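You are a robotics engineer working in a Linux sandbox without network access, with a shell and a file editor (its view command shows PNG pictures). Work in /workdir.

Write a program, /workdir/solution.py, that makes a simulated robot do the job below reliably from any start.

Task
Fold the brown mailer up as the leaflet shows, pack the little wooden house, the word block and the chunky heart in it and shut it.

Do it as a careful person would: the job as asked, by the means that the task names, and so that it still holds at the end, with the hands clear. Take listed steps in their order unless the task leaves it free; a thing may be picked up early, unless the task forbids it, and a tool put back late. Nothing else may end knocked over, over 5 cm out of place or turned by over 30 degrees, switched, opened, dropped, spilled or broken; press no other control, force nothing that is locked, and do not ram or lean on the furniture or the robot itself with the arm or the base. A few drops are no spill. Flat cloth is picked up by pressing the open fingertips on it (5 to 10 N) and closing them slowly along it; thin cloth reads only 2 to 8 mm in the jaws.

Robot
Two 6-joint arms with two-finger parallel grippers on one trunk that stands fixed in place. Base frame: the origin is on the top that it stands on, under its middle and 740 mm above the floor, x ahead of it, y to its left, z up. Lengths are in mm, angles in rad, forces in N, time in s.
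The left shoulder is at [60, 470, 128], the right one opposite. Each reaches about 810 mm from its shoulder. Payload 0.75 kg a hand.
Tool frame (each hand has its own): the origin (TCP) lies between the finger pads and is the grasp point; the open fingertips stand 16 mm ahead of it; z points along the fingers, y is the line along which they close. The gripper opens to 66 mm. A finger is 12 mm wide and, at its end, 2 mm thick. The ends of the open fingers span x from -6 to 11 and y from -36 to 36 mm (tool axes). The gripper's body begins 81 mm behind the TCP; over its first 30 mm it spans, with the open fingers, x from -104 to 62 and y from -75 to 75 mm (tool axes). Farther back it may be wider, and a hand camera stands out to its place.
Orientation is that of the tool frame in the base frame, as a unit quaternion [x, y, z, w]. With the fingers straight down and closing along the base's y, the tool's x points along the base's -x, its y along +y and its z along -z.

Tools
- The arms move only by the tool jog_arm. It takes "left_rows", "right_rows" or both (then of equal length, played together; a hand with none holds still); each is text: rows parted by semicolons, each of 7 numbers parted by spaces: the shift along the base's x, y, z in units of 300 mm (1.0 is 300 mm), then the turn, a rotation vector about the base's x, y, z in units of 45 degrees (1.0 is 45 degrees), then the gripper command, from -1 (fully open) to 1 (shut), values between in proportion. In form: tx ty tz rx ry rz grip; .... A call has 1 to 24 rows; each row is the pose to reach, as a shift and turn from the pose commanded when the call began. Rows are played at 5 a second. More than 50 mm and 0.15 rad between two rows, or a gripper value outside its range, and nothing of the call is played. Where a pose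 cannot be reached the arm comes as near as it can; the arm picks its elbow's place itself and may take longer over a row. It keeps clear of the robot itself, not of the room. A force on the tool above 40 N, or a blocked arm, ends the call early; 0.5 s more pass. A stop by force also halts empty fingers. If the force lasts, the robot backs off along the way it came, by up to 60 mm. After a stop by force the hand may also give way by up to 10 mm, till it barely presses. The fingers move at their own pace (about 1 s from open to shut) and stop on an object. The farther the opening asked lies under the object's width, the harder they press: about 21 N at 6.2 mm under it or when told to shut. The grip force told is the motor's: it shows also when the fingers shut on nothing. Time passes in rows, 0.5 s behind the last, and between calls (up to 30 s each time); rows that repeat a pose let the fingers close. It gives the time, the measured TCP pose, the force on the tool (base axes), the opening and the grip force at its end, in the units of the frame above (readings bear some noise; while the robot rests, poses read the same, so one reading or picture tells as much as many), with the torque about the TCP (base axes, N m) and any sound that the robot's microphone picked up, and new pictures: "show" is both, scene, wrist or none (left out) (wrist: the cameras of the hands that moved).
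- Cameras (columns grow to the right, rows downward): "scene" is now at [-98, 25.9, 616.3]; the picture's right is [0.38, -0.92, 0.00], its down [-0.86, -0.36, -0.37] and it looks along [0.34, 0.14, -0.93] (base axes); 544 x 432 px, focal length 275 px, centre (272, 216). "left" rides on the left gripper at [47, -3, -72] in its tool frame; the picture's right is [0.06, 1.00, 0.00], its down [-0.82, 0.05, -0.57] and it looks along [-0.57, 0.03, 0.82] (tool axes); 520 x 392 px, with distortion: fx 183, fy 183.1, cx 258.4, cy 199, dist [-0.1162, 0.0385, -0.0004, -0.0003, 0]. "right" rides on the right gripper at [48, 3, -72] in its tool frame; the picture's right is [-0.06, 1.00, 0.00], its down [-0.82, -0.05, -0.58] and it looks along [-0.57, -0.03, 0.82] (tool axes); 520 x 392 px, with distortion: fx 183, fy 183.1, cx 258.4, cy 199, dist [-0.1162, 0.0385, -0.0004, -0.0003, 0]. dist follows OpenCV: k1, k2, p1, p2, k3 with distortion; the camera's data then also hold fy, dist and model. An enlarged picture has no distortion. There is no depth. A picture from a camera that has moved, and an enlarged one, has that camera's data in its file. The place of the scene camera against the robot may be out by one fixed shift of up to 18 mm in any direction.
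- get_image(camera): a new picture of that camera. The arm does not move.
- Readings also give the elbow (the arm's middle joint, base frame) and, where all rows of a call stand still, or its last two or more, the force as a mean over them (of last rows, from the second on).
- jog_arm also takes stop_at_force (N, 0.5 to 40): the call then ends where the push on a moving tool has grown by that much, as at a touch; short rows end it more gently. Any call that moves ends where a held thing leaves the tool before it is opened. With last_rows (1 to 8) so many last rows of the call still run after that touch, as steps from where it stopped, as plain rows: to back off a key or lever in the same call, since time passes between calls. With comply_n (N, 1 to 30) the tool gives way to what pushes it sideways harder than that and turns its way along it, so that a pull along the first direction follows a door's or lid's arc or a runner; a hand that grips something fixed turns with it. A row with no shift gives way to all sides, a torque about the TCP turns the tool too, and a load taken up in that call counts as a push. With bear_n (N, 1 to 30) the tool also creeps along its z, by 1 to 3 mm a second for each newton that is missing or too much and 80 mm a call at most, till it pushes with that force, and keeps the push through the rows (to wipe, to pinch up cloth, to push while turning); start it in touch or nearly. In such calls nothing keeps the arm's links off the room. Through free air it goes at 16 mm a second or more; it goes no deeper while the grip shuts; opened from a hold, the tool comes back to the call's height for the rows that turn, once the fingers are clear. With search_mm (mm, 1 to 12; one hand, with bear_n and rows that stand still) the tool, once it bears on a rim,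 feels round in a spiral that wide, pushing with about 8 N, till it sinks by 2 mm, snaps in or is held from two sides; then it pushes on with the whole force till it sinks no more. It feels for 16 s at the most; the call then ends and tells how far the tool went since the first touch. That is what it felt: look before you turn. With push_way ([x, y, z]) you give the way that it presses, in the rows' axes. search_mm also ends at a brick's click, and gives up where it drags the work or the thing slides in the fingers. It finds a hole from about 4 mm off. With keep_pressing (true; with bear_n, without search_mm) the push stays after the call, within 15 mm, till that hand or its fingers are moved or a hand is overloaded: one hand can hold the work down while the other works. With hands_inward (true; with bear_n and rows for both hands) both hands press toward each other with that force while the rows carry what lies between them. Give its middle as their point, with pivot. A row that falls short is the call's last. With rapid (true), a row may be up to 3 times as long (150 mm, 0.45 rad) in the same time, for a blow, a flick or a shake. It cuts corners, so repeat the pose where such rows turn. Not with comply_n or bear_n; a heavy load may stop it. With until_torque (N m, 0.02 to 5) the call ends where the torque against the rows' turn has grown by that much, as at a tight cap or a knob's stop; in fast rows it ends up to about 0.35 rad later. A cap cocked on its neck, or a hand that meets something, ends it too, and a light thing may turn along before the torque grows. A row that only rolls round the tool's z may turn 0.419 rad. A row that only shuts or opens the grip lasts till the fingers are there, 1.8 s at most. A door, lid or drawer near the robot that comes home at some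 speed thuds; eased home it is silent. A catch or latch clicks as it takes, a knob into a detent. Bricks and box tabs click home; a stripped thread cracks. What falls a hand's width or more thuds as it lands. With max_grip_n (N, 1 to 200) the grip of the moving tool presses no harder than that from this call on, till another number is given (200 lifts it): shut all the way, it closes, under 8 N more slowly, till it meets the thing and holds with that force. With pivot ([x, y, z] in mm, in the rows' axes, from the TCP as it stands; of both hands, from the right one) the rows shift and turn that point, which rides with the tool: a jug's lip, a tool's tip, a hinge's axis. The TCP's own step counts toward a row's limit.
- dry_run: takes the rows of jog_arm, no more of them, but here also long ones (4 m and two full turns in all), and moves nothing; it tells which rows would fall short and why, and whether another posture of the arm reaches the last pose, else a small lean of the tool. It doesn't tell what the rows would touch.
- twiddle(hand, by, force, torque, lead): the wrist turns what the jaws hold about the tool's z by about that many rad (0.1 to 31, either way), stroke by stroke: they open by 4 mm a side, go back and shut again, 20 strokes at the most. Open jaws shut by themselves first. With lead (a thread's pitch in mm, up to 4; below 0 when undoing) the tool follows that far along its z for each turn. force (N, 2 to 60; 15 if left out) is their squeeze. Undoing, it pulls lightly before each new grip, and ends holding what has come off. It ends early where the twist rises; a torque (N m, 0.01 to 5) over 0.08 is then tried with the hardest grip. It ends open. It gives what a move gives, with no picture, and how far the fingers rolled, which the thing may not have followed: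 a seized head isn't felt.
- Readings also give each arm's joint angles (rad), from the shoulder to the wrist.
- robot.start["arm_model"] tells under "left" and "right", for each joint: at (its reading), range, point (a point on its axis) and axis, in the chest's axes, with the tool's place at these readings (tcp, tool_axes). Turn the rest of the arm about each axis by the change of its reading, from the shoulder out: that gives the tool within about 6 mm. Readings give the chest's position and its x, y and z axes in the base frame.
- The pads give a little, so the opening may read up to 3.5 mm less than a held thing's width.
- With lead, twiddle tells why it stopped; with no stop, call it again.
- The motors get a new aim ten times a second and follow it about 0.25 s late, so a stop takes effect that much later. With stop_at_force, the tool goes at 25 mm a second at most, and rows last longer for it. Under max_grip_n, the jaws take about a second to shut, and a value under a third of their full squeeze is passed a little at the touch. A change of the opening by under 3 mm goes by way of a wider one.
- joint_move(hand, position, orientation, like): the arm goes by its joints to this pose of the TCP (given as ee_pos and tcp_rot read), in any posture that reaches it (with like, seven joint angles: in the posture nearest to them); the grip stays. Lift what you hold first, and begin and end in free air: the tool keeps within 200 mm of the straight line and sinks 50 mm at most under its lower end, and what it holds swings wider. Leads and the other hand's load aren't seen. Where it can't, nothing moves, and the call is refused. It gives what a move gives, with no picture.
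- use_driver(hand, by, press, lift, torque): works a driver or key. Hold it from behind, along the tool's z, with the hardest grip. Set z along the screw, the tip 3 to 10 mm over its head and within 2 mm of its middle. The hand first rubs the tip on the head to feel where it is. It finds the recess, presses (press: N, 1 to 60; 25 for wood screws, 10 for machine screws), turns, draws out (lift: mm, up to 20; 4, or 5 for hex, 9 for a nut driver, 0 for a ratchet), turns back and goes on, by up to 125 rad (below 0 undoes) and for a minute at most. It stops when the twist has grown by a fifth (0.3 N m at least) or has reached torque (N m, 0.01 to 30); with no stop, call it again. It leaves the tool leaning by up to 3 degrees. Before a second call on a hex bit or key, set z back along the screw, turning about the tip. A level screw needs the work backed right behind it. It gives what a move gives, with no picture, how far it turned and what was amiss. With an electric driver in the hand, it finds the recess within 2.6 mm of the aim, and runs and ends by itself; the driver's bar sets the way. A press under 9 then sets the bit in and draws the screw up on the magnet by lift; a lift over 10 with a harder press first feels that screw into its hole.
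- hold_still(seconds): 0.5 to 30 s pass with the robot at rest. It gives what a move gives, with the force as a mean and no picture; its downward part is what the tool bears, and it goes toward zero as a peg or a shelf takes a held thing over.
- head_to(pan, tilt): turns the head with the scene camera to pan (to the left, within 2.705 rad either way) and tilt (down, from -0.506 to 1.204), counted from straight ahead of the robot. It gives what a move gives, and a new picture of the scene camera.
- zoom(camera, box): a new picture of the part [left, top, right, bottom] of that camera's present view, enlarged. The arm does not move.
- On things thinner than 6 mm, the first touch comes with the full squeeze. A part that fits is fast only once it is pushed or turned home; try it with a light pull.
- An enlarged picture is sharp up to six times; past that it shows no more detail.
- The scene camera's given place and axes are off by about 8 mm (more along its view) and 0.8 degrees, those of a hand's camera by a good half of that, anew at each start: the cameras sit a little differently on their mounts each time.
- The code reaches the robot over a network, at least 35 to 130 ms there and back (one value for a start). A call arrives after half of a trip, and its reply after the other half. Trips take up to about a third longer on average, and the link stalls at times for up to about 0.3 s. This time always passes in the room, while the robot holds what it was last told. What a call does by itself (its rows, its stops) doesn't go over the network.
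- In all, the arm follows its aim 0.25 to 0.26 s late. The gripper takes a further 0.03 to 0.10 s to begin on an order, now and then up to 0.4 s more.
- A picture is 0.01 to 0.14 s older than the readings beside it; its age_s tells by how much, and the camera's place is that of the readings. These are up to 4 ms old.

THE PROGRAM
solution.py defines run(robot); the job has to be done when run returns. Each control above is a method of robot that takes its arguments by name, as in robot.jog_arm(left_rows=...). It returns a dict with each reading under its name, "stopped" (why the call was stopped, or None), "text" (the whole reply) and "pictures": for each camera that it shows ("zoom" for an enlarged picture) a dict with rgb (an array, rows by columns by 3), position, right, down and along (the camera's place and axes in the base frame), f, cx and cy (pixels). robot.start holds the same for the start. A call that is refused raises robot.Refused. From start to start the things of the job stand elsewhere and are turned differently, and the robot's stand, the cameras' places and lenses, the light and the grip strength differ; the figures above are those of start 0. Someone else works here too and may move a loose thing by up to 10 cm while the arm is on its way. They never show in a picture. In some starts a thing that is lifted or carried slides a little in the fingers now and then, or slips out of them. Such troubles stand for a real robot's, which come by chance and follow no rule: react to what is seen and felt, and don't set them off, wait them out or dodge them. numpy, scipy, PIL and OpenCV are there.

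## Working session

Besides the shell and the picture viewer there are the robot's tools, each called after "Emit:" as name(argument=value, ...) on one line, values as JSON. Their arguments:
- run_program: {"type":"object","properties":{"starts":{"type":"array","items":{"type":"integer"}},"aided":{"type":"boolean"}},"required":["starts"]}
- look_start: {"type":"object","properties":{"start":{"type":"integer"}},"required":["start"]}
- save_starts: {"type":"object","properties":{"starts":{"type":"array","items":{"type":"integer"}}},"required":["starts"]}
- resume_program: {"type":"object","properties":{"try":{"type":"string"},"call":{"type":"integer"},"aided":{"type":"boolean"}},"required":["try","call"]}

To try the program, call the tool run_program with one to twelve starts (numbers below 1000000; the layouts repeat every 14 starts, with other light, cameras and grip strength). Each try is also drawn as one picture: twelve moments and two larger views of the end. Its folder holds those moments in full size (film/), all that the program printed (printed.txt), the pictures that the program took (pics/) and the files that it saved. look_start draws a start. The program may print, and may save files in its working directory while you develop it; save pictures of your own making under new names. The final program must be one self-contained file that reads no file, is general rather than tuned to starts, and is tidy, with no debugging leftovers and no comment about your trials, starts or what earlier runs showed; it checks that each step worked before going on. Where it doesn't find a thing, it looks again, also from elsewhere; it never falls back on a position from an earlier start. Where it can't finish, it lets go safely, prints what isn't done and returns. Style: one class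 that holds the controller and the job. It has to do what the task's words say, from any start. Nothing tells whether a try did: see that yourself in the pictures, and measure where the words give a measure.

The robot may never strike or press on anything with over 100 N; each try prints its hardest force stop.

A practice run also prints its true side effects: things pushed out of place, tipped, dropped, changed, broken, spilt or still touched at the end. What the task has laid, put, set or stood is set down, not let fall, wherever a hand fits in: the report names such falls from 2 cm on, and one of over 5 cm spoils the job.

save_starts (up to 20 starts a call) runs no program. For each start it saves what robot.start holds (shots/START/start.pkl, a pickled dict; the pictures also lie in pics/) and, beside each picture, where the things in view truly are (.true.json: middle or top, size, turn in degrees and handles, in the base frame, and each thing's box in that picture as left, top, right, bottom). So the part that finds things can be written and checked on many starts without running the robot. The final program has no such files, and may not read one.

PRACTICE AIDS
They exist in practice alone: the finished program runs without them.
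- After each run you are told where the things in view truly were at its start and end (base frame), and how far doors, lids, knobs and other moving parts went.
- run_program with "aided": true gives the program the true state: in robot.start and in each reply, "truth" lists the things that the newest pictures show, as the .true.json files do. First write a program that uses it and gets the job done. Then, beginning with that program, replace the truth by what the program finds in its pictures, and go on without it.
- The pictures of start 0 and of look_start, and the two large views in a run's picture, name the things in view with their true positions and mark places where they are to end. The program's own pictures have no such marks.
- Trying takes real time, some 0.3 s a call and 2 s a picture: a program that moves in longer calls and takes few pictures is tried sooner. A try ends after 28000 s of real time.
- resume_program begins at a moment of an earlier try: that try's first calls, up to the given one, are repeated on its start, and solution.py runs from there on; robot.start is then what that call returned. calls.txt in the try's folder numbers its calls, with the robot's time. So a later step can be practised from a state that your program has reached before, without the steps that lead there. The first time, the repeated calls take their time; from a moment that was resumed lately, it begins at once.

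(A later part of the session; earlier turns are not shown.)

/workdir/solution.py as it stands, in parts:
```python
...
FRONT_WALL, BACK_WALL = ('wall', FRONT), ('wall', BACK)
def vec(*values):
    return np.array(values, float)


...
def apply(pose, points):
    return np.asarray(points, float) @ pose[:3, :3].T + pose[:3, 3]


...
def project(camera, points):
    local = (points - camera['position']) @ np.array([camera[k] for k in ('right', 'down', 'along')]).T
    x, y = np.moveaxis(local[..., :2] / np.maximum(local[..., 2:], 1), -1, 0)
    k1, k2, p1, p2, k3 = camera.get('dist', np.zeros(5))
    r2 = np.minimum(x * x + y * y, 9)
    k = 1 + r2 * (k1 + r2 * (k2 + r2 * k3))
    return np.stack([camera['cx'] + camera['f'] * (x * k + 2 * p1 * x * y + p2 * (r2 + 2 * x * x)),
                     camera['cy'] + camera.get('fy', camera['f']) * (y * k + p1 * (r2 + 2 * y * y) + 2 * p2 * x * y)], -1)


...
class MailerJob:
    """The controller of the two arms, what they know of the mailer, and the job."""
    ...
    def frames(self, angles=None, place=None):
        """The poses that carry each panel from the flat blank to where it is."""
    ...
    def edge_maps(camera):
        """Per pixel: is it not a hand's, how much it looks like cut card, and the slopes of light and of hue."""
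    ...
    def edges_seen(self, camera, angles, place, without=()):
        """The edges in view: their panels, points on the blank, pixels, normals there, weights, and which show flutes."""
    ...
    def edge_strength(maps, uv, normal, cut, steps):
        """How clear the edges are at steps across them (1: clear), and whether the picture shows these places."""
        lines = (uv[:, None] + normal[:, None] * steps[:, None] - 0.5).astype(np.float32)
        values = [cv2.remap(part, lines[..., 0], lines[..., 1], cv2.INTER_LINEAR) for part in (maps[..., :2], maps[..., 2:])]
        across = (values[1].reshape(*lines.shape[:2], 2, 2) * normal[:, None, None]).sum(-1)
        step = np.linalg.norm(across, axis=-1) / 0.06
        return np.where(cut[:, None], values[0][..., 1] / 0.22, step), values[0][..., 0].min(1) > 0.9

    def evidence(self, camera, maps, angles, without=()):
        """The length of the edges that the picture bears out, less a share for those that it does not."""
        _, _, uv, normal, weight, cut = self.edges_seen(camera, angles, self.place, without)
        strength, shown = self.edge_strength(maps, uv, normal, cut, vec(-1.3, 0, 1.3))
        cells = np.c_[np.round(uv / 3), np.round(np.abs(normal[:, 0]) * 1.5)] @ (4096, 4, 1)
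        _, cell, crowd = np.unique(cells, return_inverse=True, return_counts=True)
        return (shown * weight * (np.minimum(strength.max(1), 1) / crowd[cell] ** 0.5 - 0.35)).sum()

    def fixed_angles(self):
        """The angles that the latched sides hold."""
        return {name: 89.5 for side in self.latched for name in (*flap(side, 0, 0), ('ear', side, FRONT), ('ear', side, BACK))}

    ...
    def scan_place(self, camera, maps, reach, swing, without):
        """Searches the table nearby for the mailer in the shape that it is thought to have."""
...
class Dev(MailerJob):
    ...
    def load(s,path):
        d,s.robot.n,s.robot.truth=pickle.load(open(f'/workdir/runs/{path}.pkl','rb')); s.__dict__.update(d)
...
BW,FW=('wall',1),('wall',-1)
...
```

```bash
cd /workdir && cat src/p5.py src/dev.py src/x.py; cat trk.py; cat lg.sh
```

```text
    # Packing

    def searches(self):
        """Pictures in which to search for the things, each with a point to search round and how far."""
        middle = self.at(0, 0, CARD + THING_HEIGHT)
        for point, reach in ((middle, 80), (self.tray_middle, 150), (middle, 200), (vec(150, 0, 18), 450)):
            yield self.scene_shot(point, reach + 25), point, reach
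        for hand in self.hands_from_tray():
            for point in (middle, vec(120, HANDS[hand] * 230, 18), vec(280, HANDS[hand] * 230, 18)):
                yield self.overview(hand, point), point, 200

    def find_things(self):
        """The poses of the things' tops."""
        best = {name: (0, None) for name in THINGS}
        for count, (shot, point, reach) in enumerate(self.searches()):
            for name, found in best.items():
                if found[0] < 0.75:
                    best[name] = max(found, self.locate(shot, name, point, reach), key=lambda choice: choice[0])
            missing = [name for name, (score, _) in best.items() if score < (LIKENESS if count else 0.75)]
            if not missing:
                return {name: pose for name, (_, pose) in best.items()}
        raise Failed(f'the {missing[0]} was not found')

    def footprint(self, name, pose):
        """A thing's outline in the mailer's frame."""
        return apply(np.linalg.inv(self.place) @ pose, np.insert(THINGS[name]['outline'], 2, 0, 1))[:, :2]

    @staticmethod
    def free_slot(name, others):
        """The place near a thing's own in which it has most room, and how much that is."""
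        outline = THINGS[name]['outline']
        x, y = outline.max(0)
        slots = np.array(list(itertools.product(np.arange(x - 67, 67.1 - x), np.arange(y - 35, 42.1 - y))))
        points = np.array(list(itertools.product(np.linspace(-x, x, 7), np.linspace(-y, y, 7)))) + slots[:, None]
        room = np.min([np.full(len(slots), 9), *(outside(convex(other), points).min(1) for other in others)], 0)
        best = np.argmin(np.linalg.norm(slots - THINGS[name]['slot'], axis=1) - 3 * room)
        return slots[best], room[best]

    def packing_paths(self, hand, name, pose, slot):
        """Ways for the hand to go above a thing, on to it and with it to its slot. Also the thing's pose in the hand."""
        side, pitch = self.side_of(hand), math.radians(np.interp(slot[1], (-13, 13), (13, 25.5)))
        grip = tool(vec(0, 0, -9), vec(0, math.sin(pitch), -math.cos(pitch)), vec(1, 0, 0))
        roll = math.radians(np.interp(abs(slot[0]) + THINGS[name]['outline'][:, 0].max(), (54, 66), (0, 12)))
        x, y, _ = apply(np.linalg.inv(self.place), pose[:3, 3])
        height = 50 if side * x > 150 else 85
        inside = [self.place @ rigid((side * 150, slot[1], z)) for z in (height, 85)]
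        inside += [self.place @ rigid((*slot, z), (0, -np.sign(slot[0]) * roll, 0)) for z in (85, CARD + THING_HEIGHT)]
        paths = []
        for spot, half in itertools.product(((max(abs(x), 250), y), (300, -40), (220, -90)), (0, np.pi)):
            start, spot = pose @ turn(UP, half), self.at(side * spot[0], spot[1], height)
            change = (heading(self.place) - heading(start) + np.pi) % (2 * np.pi) - np.pi
            for way in [change] + [change - math.copysign(2 * np.pi, change)] * (abs(change) > 2.2):
                carry = [shifted(start, UP * (height - start[2, 3]))]
                carry += [rigid(spot, UP * (heading(start) + way * t)) for t in np.linspace(0, 1, 5)]
                for above in (start @ tool(UP * 65, -UP, vec(1, 0, 0)), start @ grip @ rigid((0, 0, -80))):
                    paths.append([above] + [place @ grip for place in (start, *carry, *inside)])
        return paths, np.linalg.inv(grip)

    def pack(self, name, pose, slot):
        """Takes a thing from where it lies and sets it down in the mailer."""
        hand = min(HANDS, key=lambda h: np.linalg.norm(pose[:3, 3] - self.model[h]['point'][0]))
        size = 2 * THINGS[name]['outline'][:, 0].max()
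        for _ in range(4):
            paths, held = self.packing_paths(hand, name, pose, slot)
            path = self.easiest(hand, *paths, either_finger=False)
            if hand in self.busy and np.abs(self.posture(hand, path)[1] - self.wanted[hand]).max() < 0.8:
                self.move(hand, path[0])
            else:
                if hand in self.busy:
                    self.leave(hand)
                self.arrive(hand, path, size + 14)
            before, (score, pose) = pose, self.locate(self.hand_shot(hand), name, pose[:3, 3], 110)
            if score < LIKENESS - 0.07:
                raise Failed(f'the {name} is gone from where it lay')
            if np.linalg.norm(pose[:3, 3] - before[:3, 3]) < 8 and abs(between(before, pose)[5]) < 0.3:
                break
        path[1:3] = [pose @ np.linalg.inv(before) @ step for step in path[1:3]]
        self.move(hand, path[1] @ rigid((0, 0, -22)))
        self.settle(hand)
        self.move(hand, path[1], step=6)
        self.pinch[hand] = (size + 10, 65)
        self.grip(hand, 0)
        self.check_grip(hand, name)
        try:
            self.set_down(hand, name, path[2:], held)
        except Failed:
            if self.width(hand) > size - 7:
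                passed = np.argmin([distance(self.pose(hand), step) for step in path[2:-1]])
                self.move(hand, path[2 + passed:0:-1], free=False)
            raise
        self.squeeze(hand, size + 5, size - 3)
        del self.pinch[hand]
        self.leave_mailer(hand)

    def leave_mailer(self, hand):
        """Lifts a hand out of the mailer and away from the lid, and parks it."""
        self.trail[hand] = []
        above = shifted(self.goal(hand), UP * (78 - self.goal(hand)[2, 3]))
        self.move(hand, [above, shifted(above, self.way(0, -25, 15))], step=8, free=False)
        self.leave(hand)

    def check_grip(self, hand, name):
        if not -7 < self.width(hand) - 2 * THINGS[name]['outline'][:, 0].max() < 5:
            raise Failed(f'the {name} does not sit between the fingers')

    def set_down(self, hand, name, path, held):
        """Carries a thing to the mailer's side, sees how it sits in the fingers and where the mailer is, and lowers it in."""
        self.move(hand, path[:-2])
        self.check_grip(hand, name)
        place = self.place
        self.look()
        if self.apart(place, self.place) > 30:
            raise Failed('the mailer has been moved')
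        shot = self.hand_shot(hand)
        expected = self.pose(hand) @ held
        score, seen = self.locate(shot, name, expected[:3, 3], 16, held=True)
        slid = self.way(0, 1, 0) * (self.way(0, 1, 0) @ (seen - expected)[:3, 3]) * (score > LIKENESS - 0.15)
        *_, side, above, down = (shifted(self.place @ np.linalg.inv(place) @ pose, -slid) for pose in path)
        self.move(hand, [side, above])
        self.settle(hand)
        self.check_grip(hand, name)
        self.move(hand, shifted(down, UP * 18), step=8)
        self.settle(hand)
        self.move(hand, shifted(down, -UP * 1.5), step=3, free=False, push=-UP * 2)

    def push_aside(self, name, pose):
        """Pushes a thing that lies in the mailer towards its side wall with the shut fingertips."""
        side, outline = np.sign(THINGS[name]['slot'][0]), self.footprint(name, pose)
        hand = max(HANDS, key=lambda h: -self.side_of(h) * side)
        inner, y = (side * outline[:, 0]).min(), outline[:, 1].mean()
        points = [(inner - 14, 80), (inner - 14, CARD + 7), (inner + 64 - (side * outline[:, 0]).max(), CARD + 7)]
        paths = [[tool(self.at(side * x, y, z), self.way(0, lean, -1), self.way(1, 0, 0)) for x, z in points] for lean in (0.3, 0.45, 0.15)]
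        path = self.easiest(hand, *paths)
        self.arrive(hand, path, 0)
        self.move(hand, path[1], step=10)
        self.settle(hand)
        self.move(hand, [path[2], path[1]], step=3)
        self.leave_mailer(hand)

    def packing_steps(self, poses):
        """What is left of the packing. Things in the mailer have to leave room for the rest, and for the lid's flaps."""
        outlines = {name: self.footprint(name, pose) for name, pose in poses.items() if self.ground(pose[:3, 3]) == CARD}
        for name in THINGS:
            others = {other: outline for other, outline in outlines.items() if other != name}
            slot, room = self.free_slot(name, others.values())
            if name in outlines:
                if (np.abs(outlines[name][:, 0]).max() > 75 or outlines[name][:, 1].min() < -42) and self.tries['pack', name] < 4:
                    yield self.pack, name, poses[name], slot
                continue
            for other in sorted(others, key=lambda other: np.abs(others[other][:, 0]).max()):
                if room < 1.5 and abs(THINGS[other]['slot'][0]) > 20 and self.tries['push_aside', other] < 2:
                    yield self.push_aside, other, poses[other]
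            yield self.pack, name, poses[name], slot

    def pack_things(self):
        """Packs until every thing is seen to lie well in the mailer."""
        self.look()
        while (task := next(self.packing_steps(self.find_things()), None)):
            key = task[0].__name__, task[1]
            if self.tries[key] == 6:
                raise Failed(f'the {task[1]} could not be packed')
            self.tries[key] += 1
            self.attempt(*task)
            self.look()

import pickle, os
np.set_printoptions(precision=1, suppress=True, linewidth=220)
NAMES={'front wall':('wall',-1),'back wall':('wall',1),'lid':'lid','tuck flap':'tuck'}
for _n,_s in (('left',-1),('right',1)):
    NAMES.update({f'{_n} outer wall':('outer',_s),f'{_n} wall top':('top',_s),f'{_n} inner wall':('inner',_s),f'{_n} front ear':('ear',_s,-1),f'{_n} back ear':('ear',_s,1),f'{_n} lid wing':('wing',_s)})
def short(n):
    if isinstance(n,str): return n
    if n[0]=='wall': return 'FW' if n[1]<0 else 'BW'
    return n[0][0]+('+' if n[1]>0 else '-')+('' if len(n)<3 else 'f' if n[2]<0 else 'b')
import time
def L(*a): print(*a,file=open('log.txt','a'))
def fmt(A,lim=2.5): return ' '.join(f'{short(k)}={v:.0f}' for k,v in sorted(A.items(),key=lambda kv:short(kv[0])) if abs(v)>lim)
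class Proxy:
    def __init__(s,r): s._r=r; s.n=0; s.start=r.start; s.Refused=r.Refused; s.truth={}; s.fresh=[]; s.take(r.start)
    def take(s,rep):
        if rep.get('truth'):
            new=[t['name'].replace('brown mailer ','') for t in rep['truth']]; s.fresh=s.fresh+new
            s.truth.update(zip(new,rep['truth']))
    def __getattr__(s,k):
        def f(**kw):
            s.n+=1
            try: rep=getattr(s._r,k)(**kw)
            except s.Refused as e: L('   REFUSED',s.n,k,str(e)[:300]); raise
            open('replies.txt','a').write(f'--- {s.n} {k} {kw}\n'+rep['text']+'\n')
            if rep.get('pictures'): s.take(rep)
            for l in rep['text'].split('\n'):
                if not l.startswith(('stops so far','clock','left_','right_','chest','head pan','left joints allow','right joints allow')) and k in('jog_arm','joint_move','hold_still'): L('   >>',s.n,l[:150])
            return rep
        return f
class Dev(MailerJob):
    log=[]; gauge=None; only=(); verbose=1; last={}
    def __init__(s,robot):
        s.robot=Proxy(robot); s.t0=time.time()
        if 'scene' in robot.start.get('pictures',{}) and robot.start['clock']<1: super().__init__(s.robot)
    def save(s,tag=None):
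        os.makedirs('ck',exist_ok=True)
        pickle.dump(({k:v for k,v in s.__dict__.items() if k not in('robot','log','t0','verbose')},s.robot.n,s.robot.truth),open(f'ck/{tag or s.robot.n}.pkl','wb'))
    def load(s,path):
        d,s.robot.n,s.robot.truth=pickle.load(open(f'/workdir/runs/{path}.pkl','rb')); s.__dict__.update(d)
    def true_place(s):
        T=s.robot.truth; t=T['brown mailer']; yaw=np.radians(t['yaw']); P=rigid((*t['centre'][:2],0),UP*yaw)
        W={'front wall':(0,-52.5),'back wall':(0,52.5),'left outer wall':(-90.7,0),'right outer wall':(90.7,0)}
        ks=[k for k in W if k in s.robot.fresh]
        if len(ks)>1:
            a=np.array([W[k] for k in ks]+[(0,0)]); b=np.array([T[k]['pivot'][:2] for k in ks]+[t['centre'][:2]])
            r=least_squares(lambda x:np.r_[(a@rigid(rotvec=UP*x[2])[:2,:2].T+x[:2]-b).ravel(),(x[2]-yaw)*57],[*t['centre'][:2],yaw]).x
            P=rigid((r[0],r[1],0),UP*r[2])
        return P
    def true_angles(s): return {NAMES[k]:t['now'] for k,t in s.robot.truth.items() if k in NAMES and k in s.robot.fresh}
    def calibrate(s):
        super().calibrate()
        if s.robot.truth: s.gauge=s.place@np.linalg.inv(s.true_place()); e=between(s.true_place(),s.place); L('gauge',e[:3],np.degrees(e[5]).round(1))
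    def adjust(s,m): r=super().adjust(m); L('adjust',len(m),round(r,2)); return r
    def scene_shot(s,*a):
        s.robot.fresh=[]; s.shot=super().scene_shot(*a); return s.shot
    def peek(s,tag=''):
        if s.gauge is None: return
        s.scene_shot(s.at(0,25,50),195); e=between(s.place,s.gauge@s.true_place()); t=s.robot.truth['brown mailer']
        A={k:v for k,v in s.true_angles().items() if abs(v-s.last.get(k,0))>2.5}
        L(f"   #{s.robot.n} {tag}: moved {(s.place[:3,:3].T@e[:3])[:2]} {np.degrees(e[5]):.1f}"+(f" tilt{t['tilt']}" if t['tilt'] else ''),fmt(A,-1))
    def dwell(s,*a):
        super().dwell(*a)
        if s.verbose: s.peek('dwell')
    def arrive(s,hand,*a):
        super().arrive(hand,*a)
        if s.verbose>1: s.peek('arrived'); s.show(hand)
    def arrange(s,step,hands,places):
        t=time.time(); s.count=0; r=super().arrange(step,hands,places)
        if s.count>3: L(f'   arranged {step.__name__}: {s.count} rehearsals {time.time()-t:.0f}s',r[0].__name__,r[1],*[(p[:2,3].round(),round(np.degrees(heading(p)))) for p in r[2:]])
        return r
    def rehearse(s,*a): s.count+=1; return super().rehearse(*a)
    def easiest(s,hand,*paths,**k):
        if s.robot is None: return super().easiest(hand,*paths,**k)
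        try: p=super().easiest(hand,*paths,**k)
        except Failed:
            L('   unreachable',hand,[(round(min(9,s.posture(hand,[x@turn(UP,h) for x in p])[0]),1),round(s.clearance(hand,[x@turn(UP,h) for x in p],k.get('angles')))) for p in paths[:4] for h in (0,np.pi)]); raise
        a,b=s.posture(hand,p)[0],s.clearance(hand,p[:k.get('until')],k.get('angles'),k.get('beside'))
        if a>0.95 or b<4: L(f'   tight {hand} {a:.1f}/{b:.0f}')
        return p
    def look(s,changed={},before=None):
        guess=(s.place.copy(),dict(s.angles)); t=time.time(); share=-1
        try: share=super().look(changed,before); return share
        finally:
            line=f"  #{s.robot.n} SEEN {share:.2f} {time.time()-t:.0f}s {s.place[:2,3].round()} {np.degrees(heading(s.place)):.0f} "+fmt({k:v for k,v in s.angles.items() if abs(v-(before or guess)[1][k])>2.5 or k in changed},-1); P=A=None
            if s.gauge is not None:
                P=s.gauge@s.true_place(); A=s.true_angles(); e=between(P,s.place); s.last={**s.last,**A}
                line+=f" | ERR {e[:2].round()} {np.degrees(e[5]):.0f} "+fmt({k:s.angles[k]-v for k,v in A.items() if short(k)[0] not in 'ti' or k=='tuck' or abs(s.angles[k]-v)>15},3.5)+''.join(f' {short(k)}:{v:.0f}' for k,v in A.items() if short(k)[:2] in('t+','t-') and ('outer',k[1]) in changed)
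            L(line); cam=dict(s.corrected(s.shot)); s.log.append((s.robot.n,cam,P,A,guess,before,changed)); s.save()
    def attempt(s,step,*a):
        L(f"{step.__name__} {a[0]} #{s.robot.n} t={s.reply['clock']:.0f} real={time.time()-s.t0:.0f}")
        def wrapped(*a):
            try: step(*a)
            except Failed as e: L('   FAILED',s.robot.n,str(e)[:100]); s.peek('failed'); s.show(*s.busy); raise
        wrapped.__name__=step.__name__
        super().attempt(wrapped,*a)
    def locate(s,shot,name,middle,reach,**k):
        sc,p=super().locate(shot,name,middle,reach,**k); t=s.robot.truth.get(name)
        if sc>0.55 and reach!=150 or shot[0]!='scene': L('   locate',name[-5:],reach,round(sc,2),(p[:3,3] if reach!=80 else apply(np.linalg.inv(s.place),p[:3,3])).round(),round(np.degrees(heading(p))),'' if t is None or s.gauge is None else f"err {(p[:3,3]-UP*8-apply(s.gauge,t['centre'])).round()} tilt{t.get('tilt')}")
        return sc,p
    def show(s,*hands):
        for h in hands:
            I=np.linalg.inv(s.place); e=between(s.goal(h),s.pose(h))
            L(f'    {h[0]} tip',apply(I,s.pose(h)[:3,3]),'err',I[:3,:3]@e[:3],'F',I[:3,:3]@s.force(h),'w',s.width(h),'q',np.degrees(s.joints(h)).round().astype(int))
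def run(robot):
    j=Dev(robot)
    try: experiment(j)
    except Failed as e: print('FAILED',e); L('FAILED',e); j.peek('failed'); j.show(*HANDS)
    finally:
        L(f"end #{j.robot.n} t={j.reply['clock']:.0f} real={time.time()-j.t0:.0f}")
        if j.log: pickle.dump(j.log,open('log.pkl','wb'))
BW,FW=('wall',1),('wall',-1)

def experiment(j):
    j.run()
"""trk.py RUN_START[:n,n]... : offline tracker test on logged looks"""
import os,pickle,sys,time
from solution import *
class R:
    start=pickle.load(open('/workdir/shots/2/start.pkl','rb'))
class T(MailerJob):
    def scene_shot(s,*a): return s.cam
    def corrected(s,c): return c
for arg in sys.argv[1:]:
    run,_,ns=arg.partition(':'); ns=[int(n) for n in ns.split(',') if n]
    for n,cam,P,A,guess,before,changed in pickle.load(open(f'runs/{run}/log.pkl','rb')):
        if ns and n not in ns or os.environ.get('LID') and 'lid' not in changed: continue
        j=T(R); j.cam=cam; j.place,j.angles=guess[0],dict(guess[1]); t=time.time(); j.latched={s for s in SIDES if j.locked(s) and A.get(('top',s),90)>76}
        if isinstance(changed,list): changed={k:(28 if k==FW and guess[1][k]==15 else 125 if k=='tuck' else 112) for k in changed if k[0]!='ear'}
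        try: sh=j.look(changed,before)
        except Failed: sh=-1
        e=between(P,j.place)
        bad=fmt({k:j.angles[k]-v for k,v in A.items() if short(k)[0] not in 'ti' or k=='tuck'},6)
        if bad or sh<0.75 or np.abs(e[:2]).max()>2 or ns or os.environ.get('LID'): print(run[-2:],n,f"lid={j.angles['lid']:.0f}/{A.get('lid')} tuck={j.angles['tuck']:.0f}/{A.get('tuck')} w={j.angles['wing',1]:.0f},{j.angles['wing',-1]:.0f}",f'{sh:.2f} {time.time()-t:.0f}s',e[:2].round(),round(np.degrees(e[5])),bad,'|',fmt({k:v for k,v in A.items() if abs(j.angles[k]-v)>6 and (short(k)[0] not in 'ti' or k=='tuck')},-1),flush=True)
#!/bin/bash
# lg.sh RUN from-pattern [n]
cut -c1-190 runs/$1/log.txt | sed 's/(the readings.*//' | grep -v FAILED | awk -v p="$2" '$0~p{f=1} f' | head -${3:-40}
```

```bash
cd /workdir && for k in 43 44 45 46 47 48 49 50 51 53 54; do echo "== $k"; grep -A40 -m1 '^tuck_in' runs/062_start$k/log.txt | grep -E '^(tuck_in|press_lid|fold_wing|crease)|SEEN' | cut -c1-170 | head -8; done
```

```text
== 43
tuck_in right #638 t=1315 real=1400
  #683 SEEN 0.72 7s [213.  -5.] -95 i-=90 lid=45 tuck=62 w+=90 w-=98 | ERR [ 1. -1.] -0 e+f=-4 e-b=-5 w+=-5 w-=10
tuck_in right #683 t=1377 real=1523
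  #721 SEEN 0.81 3s [213.  -4.] -95 lid=83 tuck=120 | ERR [ 1. -0.] -0 e-b=-5 w+=-6 w-=11
press_lid right #721 t=1430 real=1613
  #732 SEEN 0.82 2s [212.  -7.] -95 lid=89 t-=91 tuck=85 | ERR [1. 0.] 0 e+f=-4 e-b=-5 w+=-6
== 44
tuck_in right #688 t=1418 real=1480
  #734 SEEN 0.79 7s [203. -16.] -91 lid=75 tuck=111 w+=87 | ERR [ 1. -0.] 0 w+=-5
press_lid right #734 t=1474 real=1574
  #747 SEEN 0.84 2s [202. -17.] -91 lid=90 tuck=84 | ERR [1. 1.] -0 w+=-5
== 45
tuck_in right #709 t=1453 real=1551
  #762 SEEN 0.65 36s [192. -20.] -90 e-b=95 e-f=98 i+=95 lid=44 tuck=99 w+=115 w-=74 | ERR [ 2. -2.] -0 e+b=-4 e+f=-5 e-b=5 o-=9 w+=24 w-=-16
fold_wing left #762 t=1511 real=1664
  #809 SEEN 0.75 4s [192. -20.] -89 lid=40 t+=85 tuck=70 w+=90 w-=92 | ERR [ 1. -1.] -0 e+b=-4 e+f=-5 e-b=6 o-=8
tuck_in right #809 t=1603 real=1739
  #854 SEEN 0.69 33s [193. -19.] -89 BW=88 lid=53 tuck=60 w-=89 | ERR [ 1. -2.] -0 e+b=-4 e+f=-5 e-b=8 o-=7
tuck_in left #854 t=1653 real=1820
  #896 SEEN 0.78 6s [215. -15.] -97 BW=86 e-f=99 lid=54 tuck=63 w+=88 w-=84 | ERR [ 2. -1.] -0 e+b=-4 e+f=-5 e-b=8 o-=8 w-=-8
== 46
tuck_in right #628 t=1322 real=1347
  #673 SEEN 0.71 6s [209.  -7.] -91 lid=44 tuck=100 w-=90 | ERR [1. 1.] 0 
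tuck_in right #673 t=1379 real=1451
  #710 SEEN 0.83 3s [209.  -6.] -91 lid=85 tuck=115 | ERR [ 1. -0.] 0 
press_lid right #710 t=1432 real=1540
  #722 SEEN 0.84 2s [209.  -7.] -91 FW=88 lid=90 tuck=84 | ERR [1. 0.] 0 
== 47
tuck_in right #712 t=1434 real=1569
  #756 SEEN 0.74 6s [215. -16.] -89 lid=76 tuck=113 w-=89 | ERR [1. 1.] -0 e+f=-4
press_lid right #756 t=1493 real=1666
  #767 SEEN 0.81 3s [214. -18.] -89 lid=90 tuck=84 | ERR [0. 1.] -0 e+f=-4
== 48
tuck_in right #705 t=1403 real=1562
  #760 SEEN 0.64 39s [206. -16.] -91 lid=47 tuck=66 w+=116 w-=92 | ERR [ 0. -0.] 0 e+b=-4 e-b=-8 w+=24 w-=4
tuck_in right #760 t=1467 real=1707
  #793 SEEN 0.72 5s [206. -14.] -91 lid=84 o-=94 tuck=119 w-=88 | ERR [1. 1.] 0 e+b=-4 e-b=-7 o-=4 w+=25
press_lid right #793 t=1534 real=1764
  #807 SEEN 0.74 5s [205. -16.] -91 lid=90 tuck=84 | ERR [0. 1.] -0 e+b=-4 e-b=-6 i-=17 o-=4 w+=26
== 49
tuck_in right #691 t=1421 real=1526
  #740 SEEN 0.81 10s [205. -13.] -89 e+f=91 lid=76 tuck=111 w+=78 w-=72 | ERR [ 0. -1.] 0 w+=-13 w-=-18
press_lid right #740 t=1482 real=1626
  #751 SEEN 0.82 4s [205. -16.] -89 lid=91 tuck=84 | ERR [-0. -1.] 0 w+=-11
== 50
tuck_in right #709 t=1449 real=1502
  #759 SEEN 0.80 4s [202.  -8.] -94 lid=78 tuck=111 w+=89 | ERR [ 1. -0.] -0 e+f=-4
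press_lid right #759 t=1515 real=1611
  #770 SEEN 0.81 2s [201. -10.] -94 lid=90 tuck=84 | ERR [1. 0.] -0 e+f=-4
== 51
tuck_in right #694 t=1422 real=1474
  #740 SEEN 0.72 7s [211.  -9.] -91 lid=45 tuck=66 w+=90 w-=101 | ERR [ 1. -1.] -0 w+=-4 w-=10
tuck_in right #740 t=1479 real=1576
  #777 SEEN 0.80 2s [211.  -9.] -91 lid=85 tuck=113 | ERR [ 1. -0.] -0 w+=-4 w-=11
press_lid right #777 t=1530 real=1634
  #790 SEEN 0.84 2s [211. -10.] -91 FW=88 lid=91 tuck=84 | ERR [1. 1.] -0 w+=-4
== 53
tuck_in right #736 t=1481 real=1600
  #779 SEEN 0.79 7s [214. -23.] -91 i+=95 lid=75 tuck=111 w+=88 w-=89 | ERR [1. 0.] 0 e+f=-4 e-b=-8 w+=-6
press_lid right #779 t=1539 real=1692
  #793 SEEN 0.83 2s [214. -24.] -91 lid=89 t-=88 tuck=84 | ERR [1. 1.] 0 e+f=-4 e-b=-8 w+=-6
== 54
tuck_in right #681 t=1379 real=1441
  #725 SEEN 0.82 3s [196. -14.] -89 i+=95 lid=78 tuck=125 w+=85 | ERR [ 1. -0.] -0 e+b=-5 e-b=-7 w+=-4
press_lid right #725 t=1436 real=1545
  #737 SEEN 0.81 2s [195. -16.] -89 lid=90 t-=85 tuck=84 | ERR [1. 0.] -0 e+b=-5 e-b=-7 w+=-4
```

```bash
cd /workdir && cat > t7.py <<'E'
import pickle,sys,cv2,numpy as np
from solution import *
ims=[]
for a in sys.argv[1:]:
    run,n=a.split(':')
    for m,cam,P,A,guess,before,changed in pickle.load(open(f'runs/062_start{run}/log.pkl','rb')):
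        if m==int(n):
            c=project(cam,apply(P,(0,0,60))); r=cam['rgb']; h=150
            print(a,r.shape,cam['position'].round(),round(cam['f']),apply(np.linalg.inv(P),cam['position']).round())
            im=cv2.getRectSubPix(r,(2*h,2*h),(float(c[0]),float(c[1])-20)); im=cv2.resize(im,(450,450),interpolation=cv2.INTER_CUBIC)
            cv2.putText(im,a,(5,20),0,0.7,(255,0,0),2); ims.append(im)
while len(ims)%3: ims.append(ims[0]*0)
cv2.imwrite('v/a.png',np.vstack([np.hstack(ims[i:i+3]) for i in range(0,len(ims),3)])[...,::-1])
E
python3 t7.py 45:762 45:809 45:854 48:760 50:759 43:683
```

```text
45:762 (432, 544, 3) [-102.   -1.  613.] 710 [ -21. -293.  613.]
45:809 (432, 544, 3) [-102.   -1.  613.] 710 [ -23. -293.  613.]
45:854 (432, 544, 3) [-102.   -1.  613.] 710 [ -25. -294.  613.]
48:760 (432, 544, 3) [-99.  10. 605.] 706 [ -17. -305.  605.]
50:759 (432, 544, 3) [-92.  -2. 610.] 709 [  16. -292.  610.]
43:683 (432, 544, 3) [-95.  -7. 600.] 704 [  29. -306.  600.]
```

View /workdir/v/a.png

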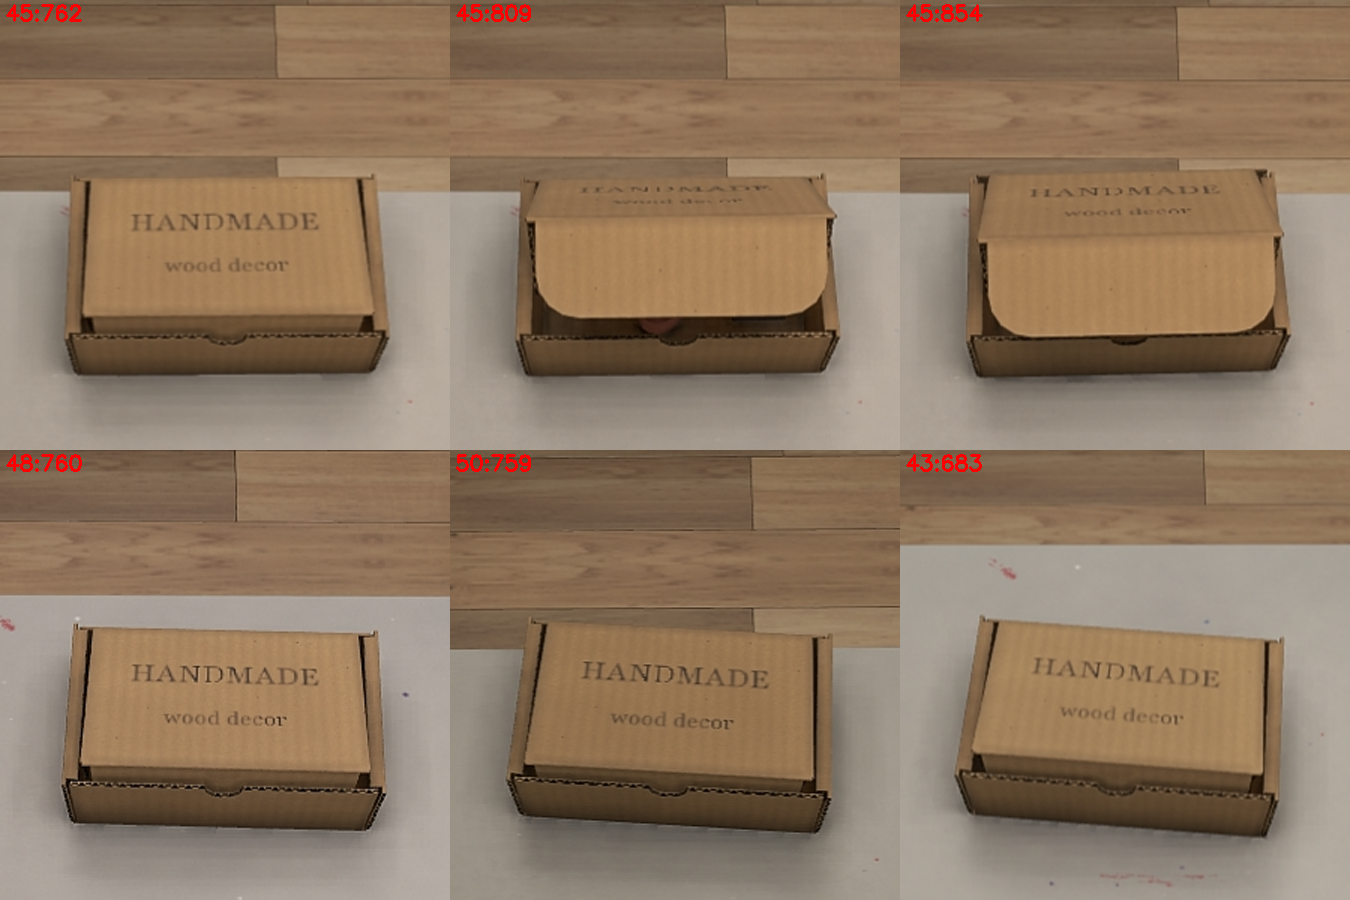

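```bash
cd /workdir && cat > t8.py <<'E'
import pickle,sys,glob,cv2,numpy as np
from solution import *
class R:
    start=pickle.load(open('/workdir/shots/2/start.pkl','rb'))
for d in sorted(glob.glob('runs/06[12]_start*')+glob.glob('runs/059_start*')):
    try: log=pickle.load(open(d+'/log.pkl','rb'))
    except Exception: continue
    for m,cam,P,A,guess,before,changed in log:
        if 'tuck' not in changed or guess[1]['lid']<60: continue
        j=MailerJob(R); j.place,j.angles=P,dict(guess[1]); j.latched={1,-1}; j.angles.update(j.fixed_angles()); j.angles.update({('wing',1):90,('wing',-1):90})
        maps=j.edge_maps(cam); j.scan_place(cam,maps,6,0.04,('lid','tuck',('wing',1),('wing',-1)))
        free=[{'lid': lid, 'tuck': tuck} for lid in range(-8, 81, 2) for tuck in (0, 16, 32, 44, 54, 62, 70)]
        tk=[{'lid': lid, 'tuck': min(102, 178 - lid)} for lid in range(60, 94)]
        out=[]
        for S in (free,tk):
            sc=[j.evidence(cam,maps,s) for s in S]; i=int(np.argmax(sc)); out.append(f"{S[i]['lid']}/{S[i]['tuck']} {sc[i]:.0f}")
        print(d[5:],m,'free',out[0],'| tucked',out[1],flush=True)
E
time python3 t8.py
```

```text
059_start14 809 free 48/54 134 | tucked 88/90 133
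059_start14 853 free 46/62 136 | tucked 85/93 139
059_start15 786 free 40/70 133 | tucked 88/90 141
059_start16 777 free 46/62 141 | tucked 91/87 143
059_start21 843 free 48/70 138 | tucked 60/102 141
059_start22 814 free 42/70 131 | tucked 87/91 136
059_start23 751 free 44/70 138 | tucked 85/93 139
059_start26 817 free 44/70 136 | tucked 90/88 136
059_start26 853 free 46/54 132 | tucked 86/92 139
061_start28 704 free 46/62 140 | tucked 87/91 141
061_start31 762 free 54/16 125 | tucked 91/87 129
061_start31 801 free 46/54 134 | tucked 62/102 135
061_start32 739 free 44/62 134 | tucked 88/90 131
061_start33 807 free 44/70 137 | tucked 89/89 142
061_start33 846 free 44/70 136 | tucked 92/86 141
061_start35 826 free 46/70 137 | tucked 88/90 137
061_start36 772 free 46/62 140 | tucked 87/91 136
061_start36 802 free 54/70 130 | tucked 67/102 129
061_start39 921 free 46/62 139 | tucked 88/90 136
061_start40 918 free 42/70 107 | tucked 86/92 122
061_start41 689 free 44/70 136 | tucked 89/89 134
061_start41 730 free 46/54 132 | tucked 61/102 134
062_start43 683 free 46/62 133 | tucked 87/91 126
062_start43 721 free 46/54 138 | tucked 60/102 135
062_start44 734 free 44/70 139 | tucked 86/92 140
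062_start45 762 free 44/62 135 | tucked 85/93 138
062_start45 854 free 46/54 120 | tucked 87/91 104
062_start45 896 free 50/54 143 | tucked 60/102 125
062_start45 943 free 58/62 118 | tucked 68/102 88
062_start45 1018 free 54/54 142 | tucked 61/102 126
062_start46 673 free 46/62 142 | tucked 87/91 140
062_start46 710 free 46/54 136 | tucked 61/102 139
062_start47 756 free 60/0 140 | tucked 88/90 145
062_start48 760 free 46/70 143 | tucked 87/91 141
062_start48 793 free 46/62 135 | tucked 90/88 138
062_start49 740 free 46/54 140 | tucked 91/87 141
062_start50 759 free 44/62 140 | tucked 85/93 137
062_start51 740 free 46/70 142 | tucked 90/88 145
062_start51 777 free 46/62 140 | tucked 86/92 147
062_start53 779 free 46/70 135 | tucked 86/92 136
062_start54 725 free 44/62 129 | tucked 86/92 132
real	1m4.572s
user	1m2.605s
sys	0m0.480s
```

```bash
cd /workdir && cat > t9.py <<'E'
import pickle,sys,cv2,numpy as np
from solution import *
class R:
    start=pickle.load(open('/workdir/shots/2/start.pkl','rb'))
ims=[]
for a in sys.argv[1:]:
    run,n,lid,tuck=a.split(':')
    for m,cam,P,A,guess,before,changed in pickle.load(open(f'runs/{run}/log.pkl','rb')):
        if m==int(n):
            j=MailerJob(R); j.place,j.angles=P,dict(guess[1]); j.latched={1,-1}; j.angles.update(j.fixed_angles()); j.angles.update({('wing',1):90,('wing',-1):90})
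            maps=j.edge_maps(cam); j.scan_place(cam,maps,6,0.04,('lid','tuck',('wing',1),('wing',-1)))
            sh={'lid':float(lid),'tuck':float(tuck)}
            _,_,uv,normal,weight,cut=j.edges_seen(cam,sh,j.place)
            st,shown=j.edge_strength(maps,uv,normal,cut,vec(-1.3,0,1.3))
            c=project(cam,apply(P,(0,0,60))); r=cam['rgb']; h=130; K=2.6
            o=(c-(h,h+10)).round().astype(int)
            im=cv2.resize(r[o[1]:o[1]+2*h,o[0]:o[0]+2*h],None,fx=K,fy=K,interpolation=cv2.INTER_CUBIC)
            for p,s,ok,w in zip(uv,st.max(1),shown,weight):
                cv2.circle(im,tuple(((p-o)*K).round().astype(int)),2,(0,0,255) if not ok else (0,255,0) if s>0.7 else (255,255,0) if s>0.35 else (255,0,0),-1)
            cv2.putText(im,a+f' {j.evidence(cam,maps,sh):.0f} BW{j.angles[BACK_WALL]:.0f}',(5,20),0,0.7,(255,0,0),2); ims.append(im)
while len(ims)%2: ims.append(ims[0]*0)
cv2.imwrite('v/a.png',np.vstack([np.hstack(ims[i:i+2]) for i in range(0,len(ims),2)])[...,::-1])
E
python3 t9.py 062_start45:762:76:102 062_start45:762:44:62
```

```text
(no output)
```

View /workdir/v/a.png

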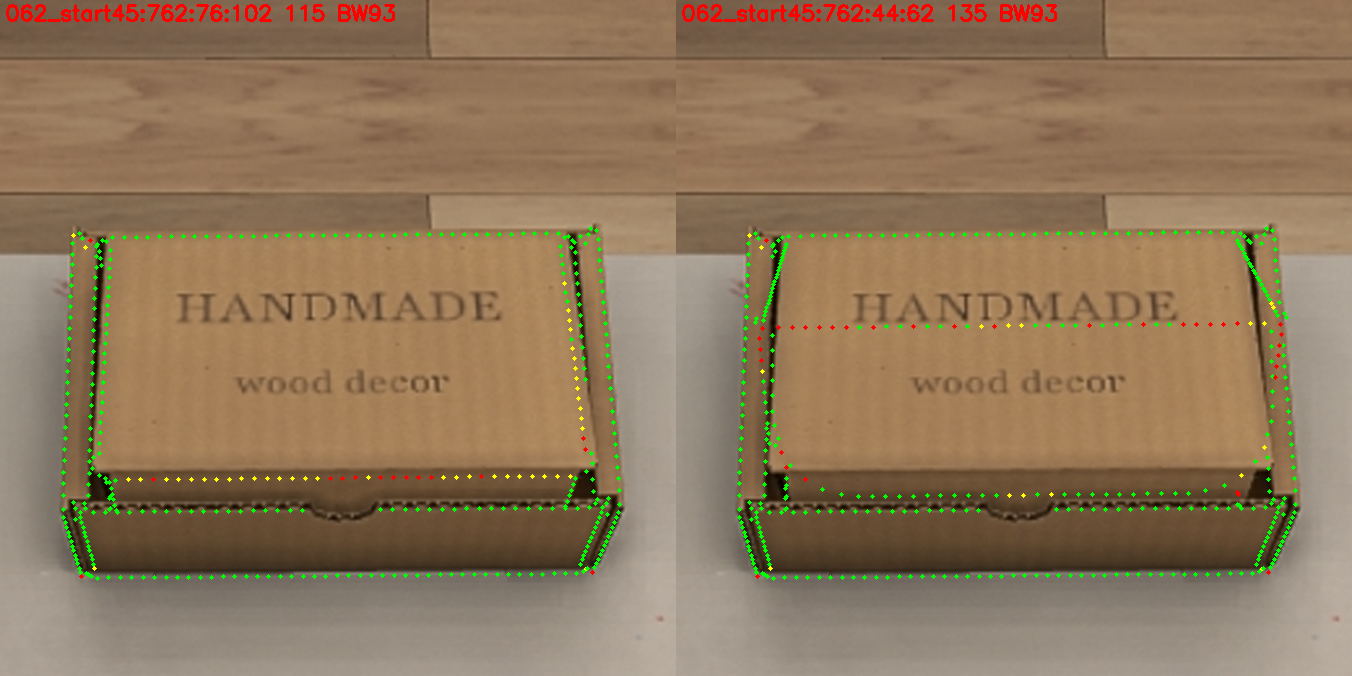

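```bash
cd /workdir && cat > t9.py <<'E'
import pickle,sys,cv2,numpy as np
from solution import *
class R:
    start=pickle.load(open('/workdir/shots/2/start.pkl','rb'))
ims=[]
for run in sys.argv[1:]:
    m,cam,P,A,guess,before,changed=pickle.load(open(f'runs/{run}/log.pkl','rb'))[-1]
    j=MailerJob(R); j.__dict__.update(pickle.load(open(f'runs/{run}/ck/{m}.pkl','rb'))[0])
    x,y=np.meshgrid(np.arange(-90,90,0.4),np.arange(100,220,0.4))
    uv=project(cam,apply(j.frames()['lid'],np.stack([x,y,0*x],-1))).astype(np.float32)-0.5
    im=cv2.remap(cam['rgb'],uv[...,0],uv[...,1],cv2.INTER_CUBIC)
    for v in range(110,220,10): cv2.line(im,(0,int((v-100)/0.4)),(25,int((v-100)/0.4)),(0,0,255)); cv2.putText(im,str(v),(26,int((v-100)/0.4)+4),0,0.35,(0,0,255))
    for v in range(-80,90,20): cv2.line(im,(int((v+90)/0.4),0),(int((v+90)/0.4),25),(0,0,255))
    cv2.putText(im,run,(100,290),0,0.5,(255,0,0)); ims.append(im)
while len(ims)%3: ims.append(ims[0]*0)
cv2.imwrite('v/a.png',np.vstack([np.hstack(ims[i:i+3]) for i in range(0,len(ims),3)])[...,::-1])
E
python3 t9.py 062_start43 062_start44 062_start48 062_start50 062_start53 061_start28 061_start32 061_start41 059_start21
```

```text
(no output)
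```

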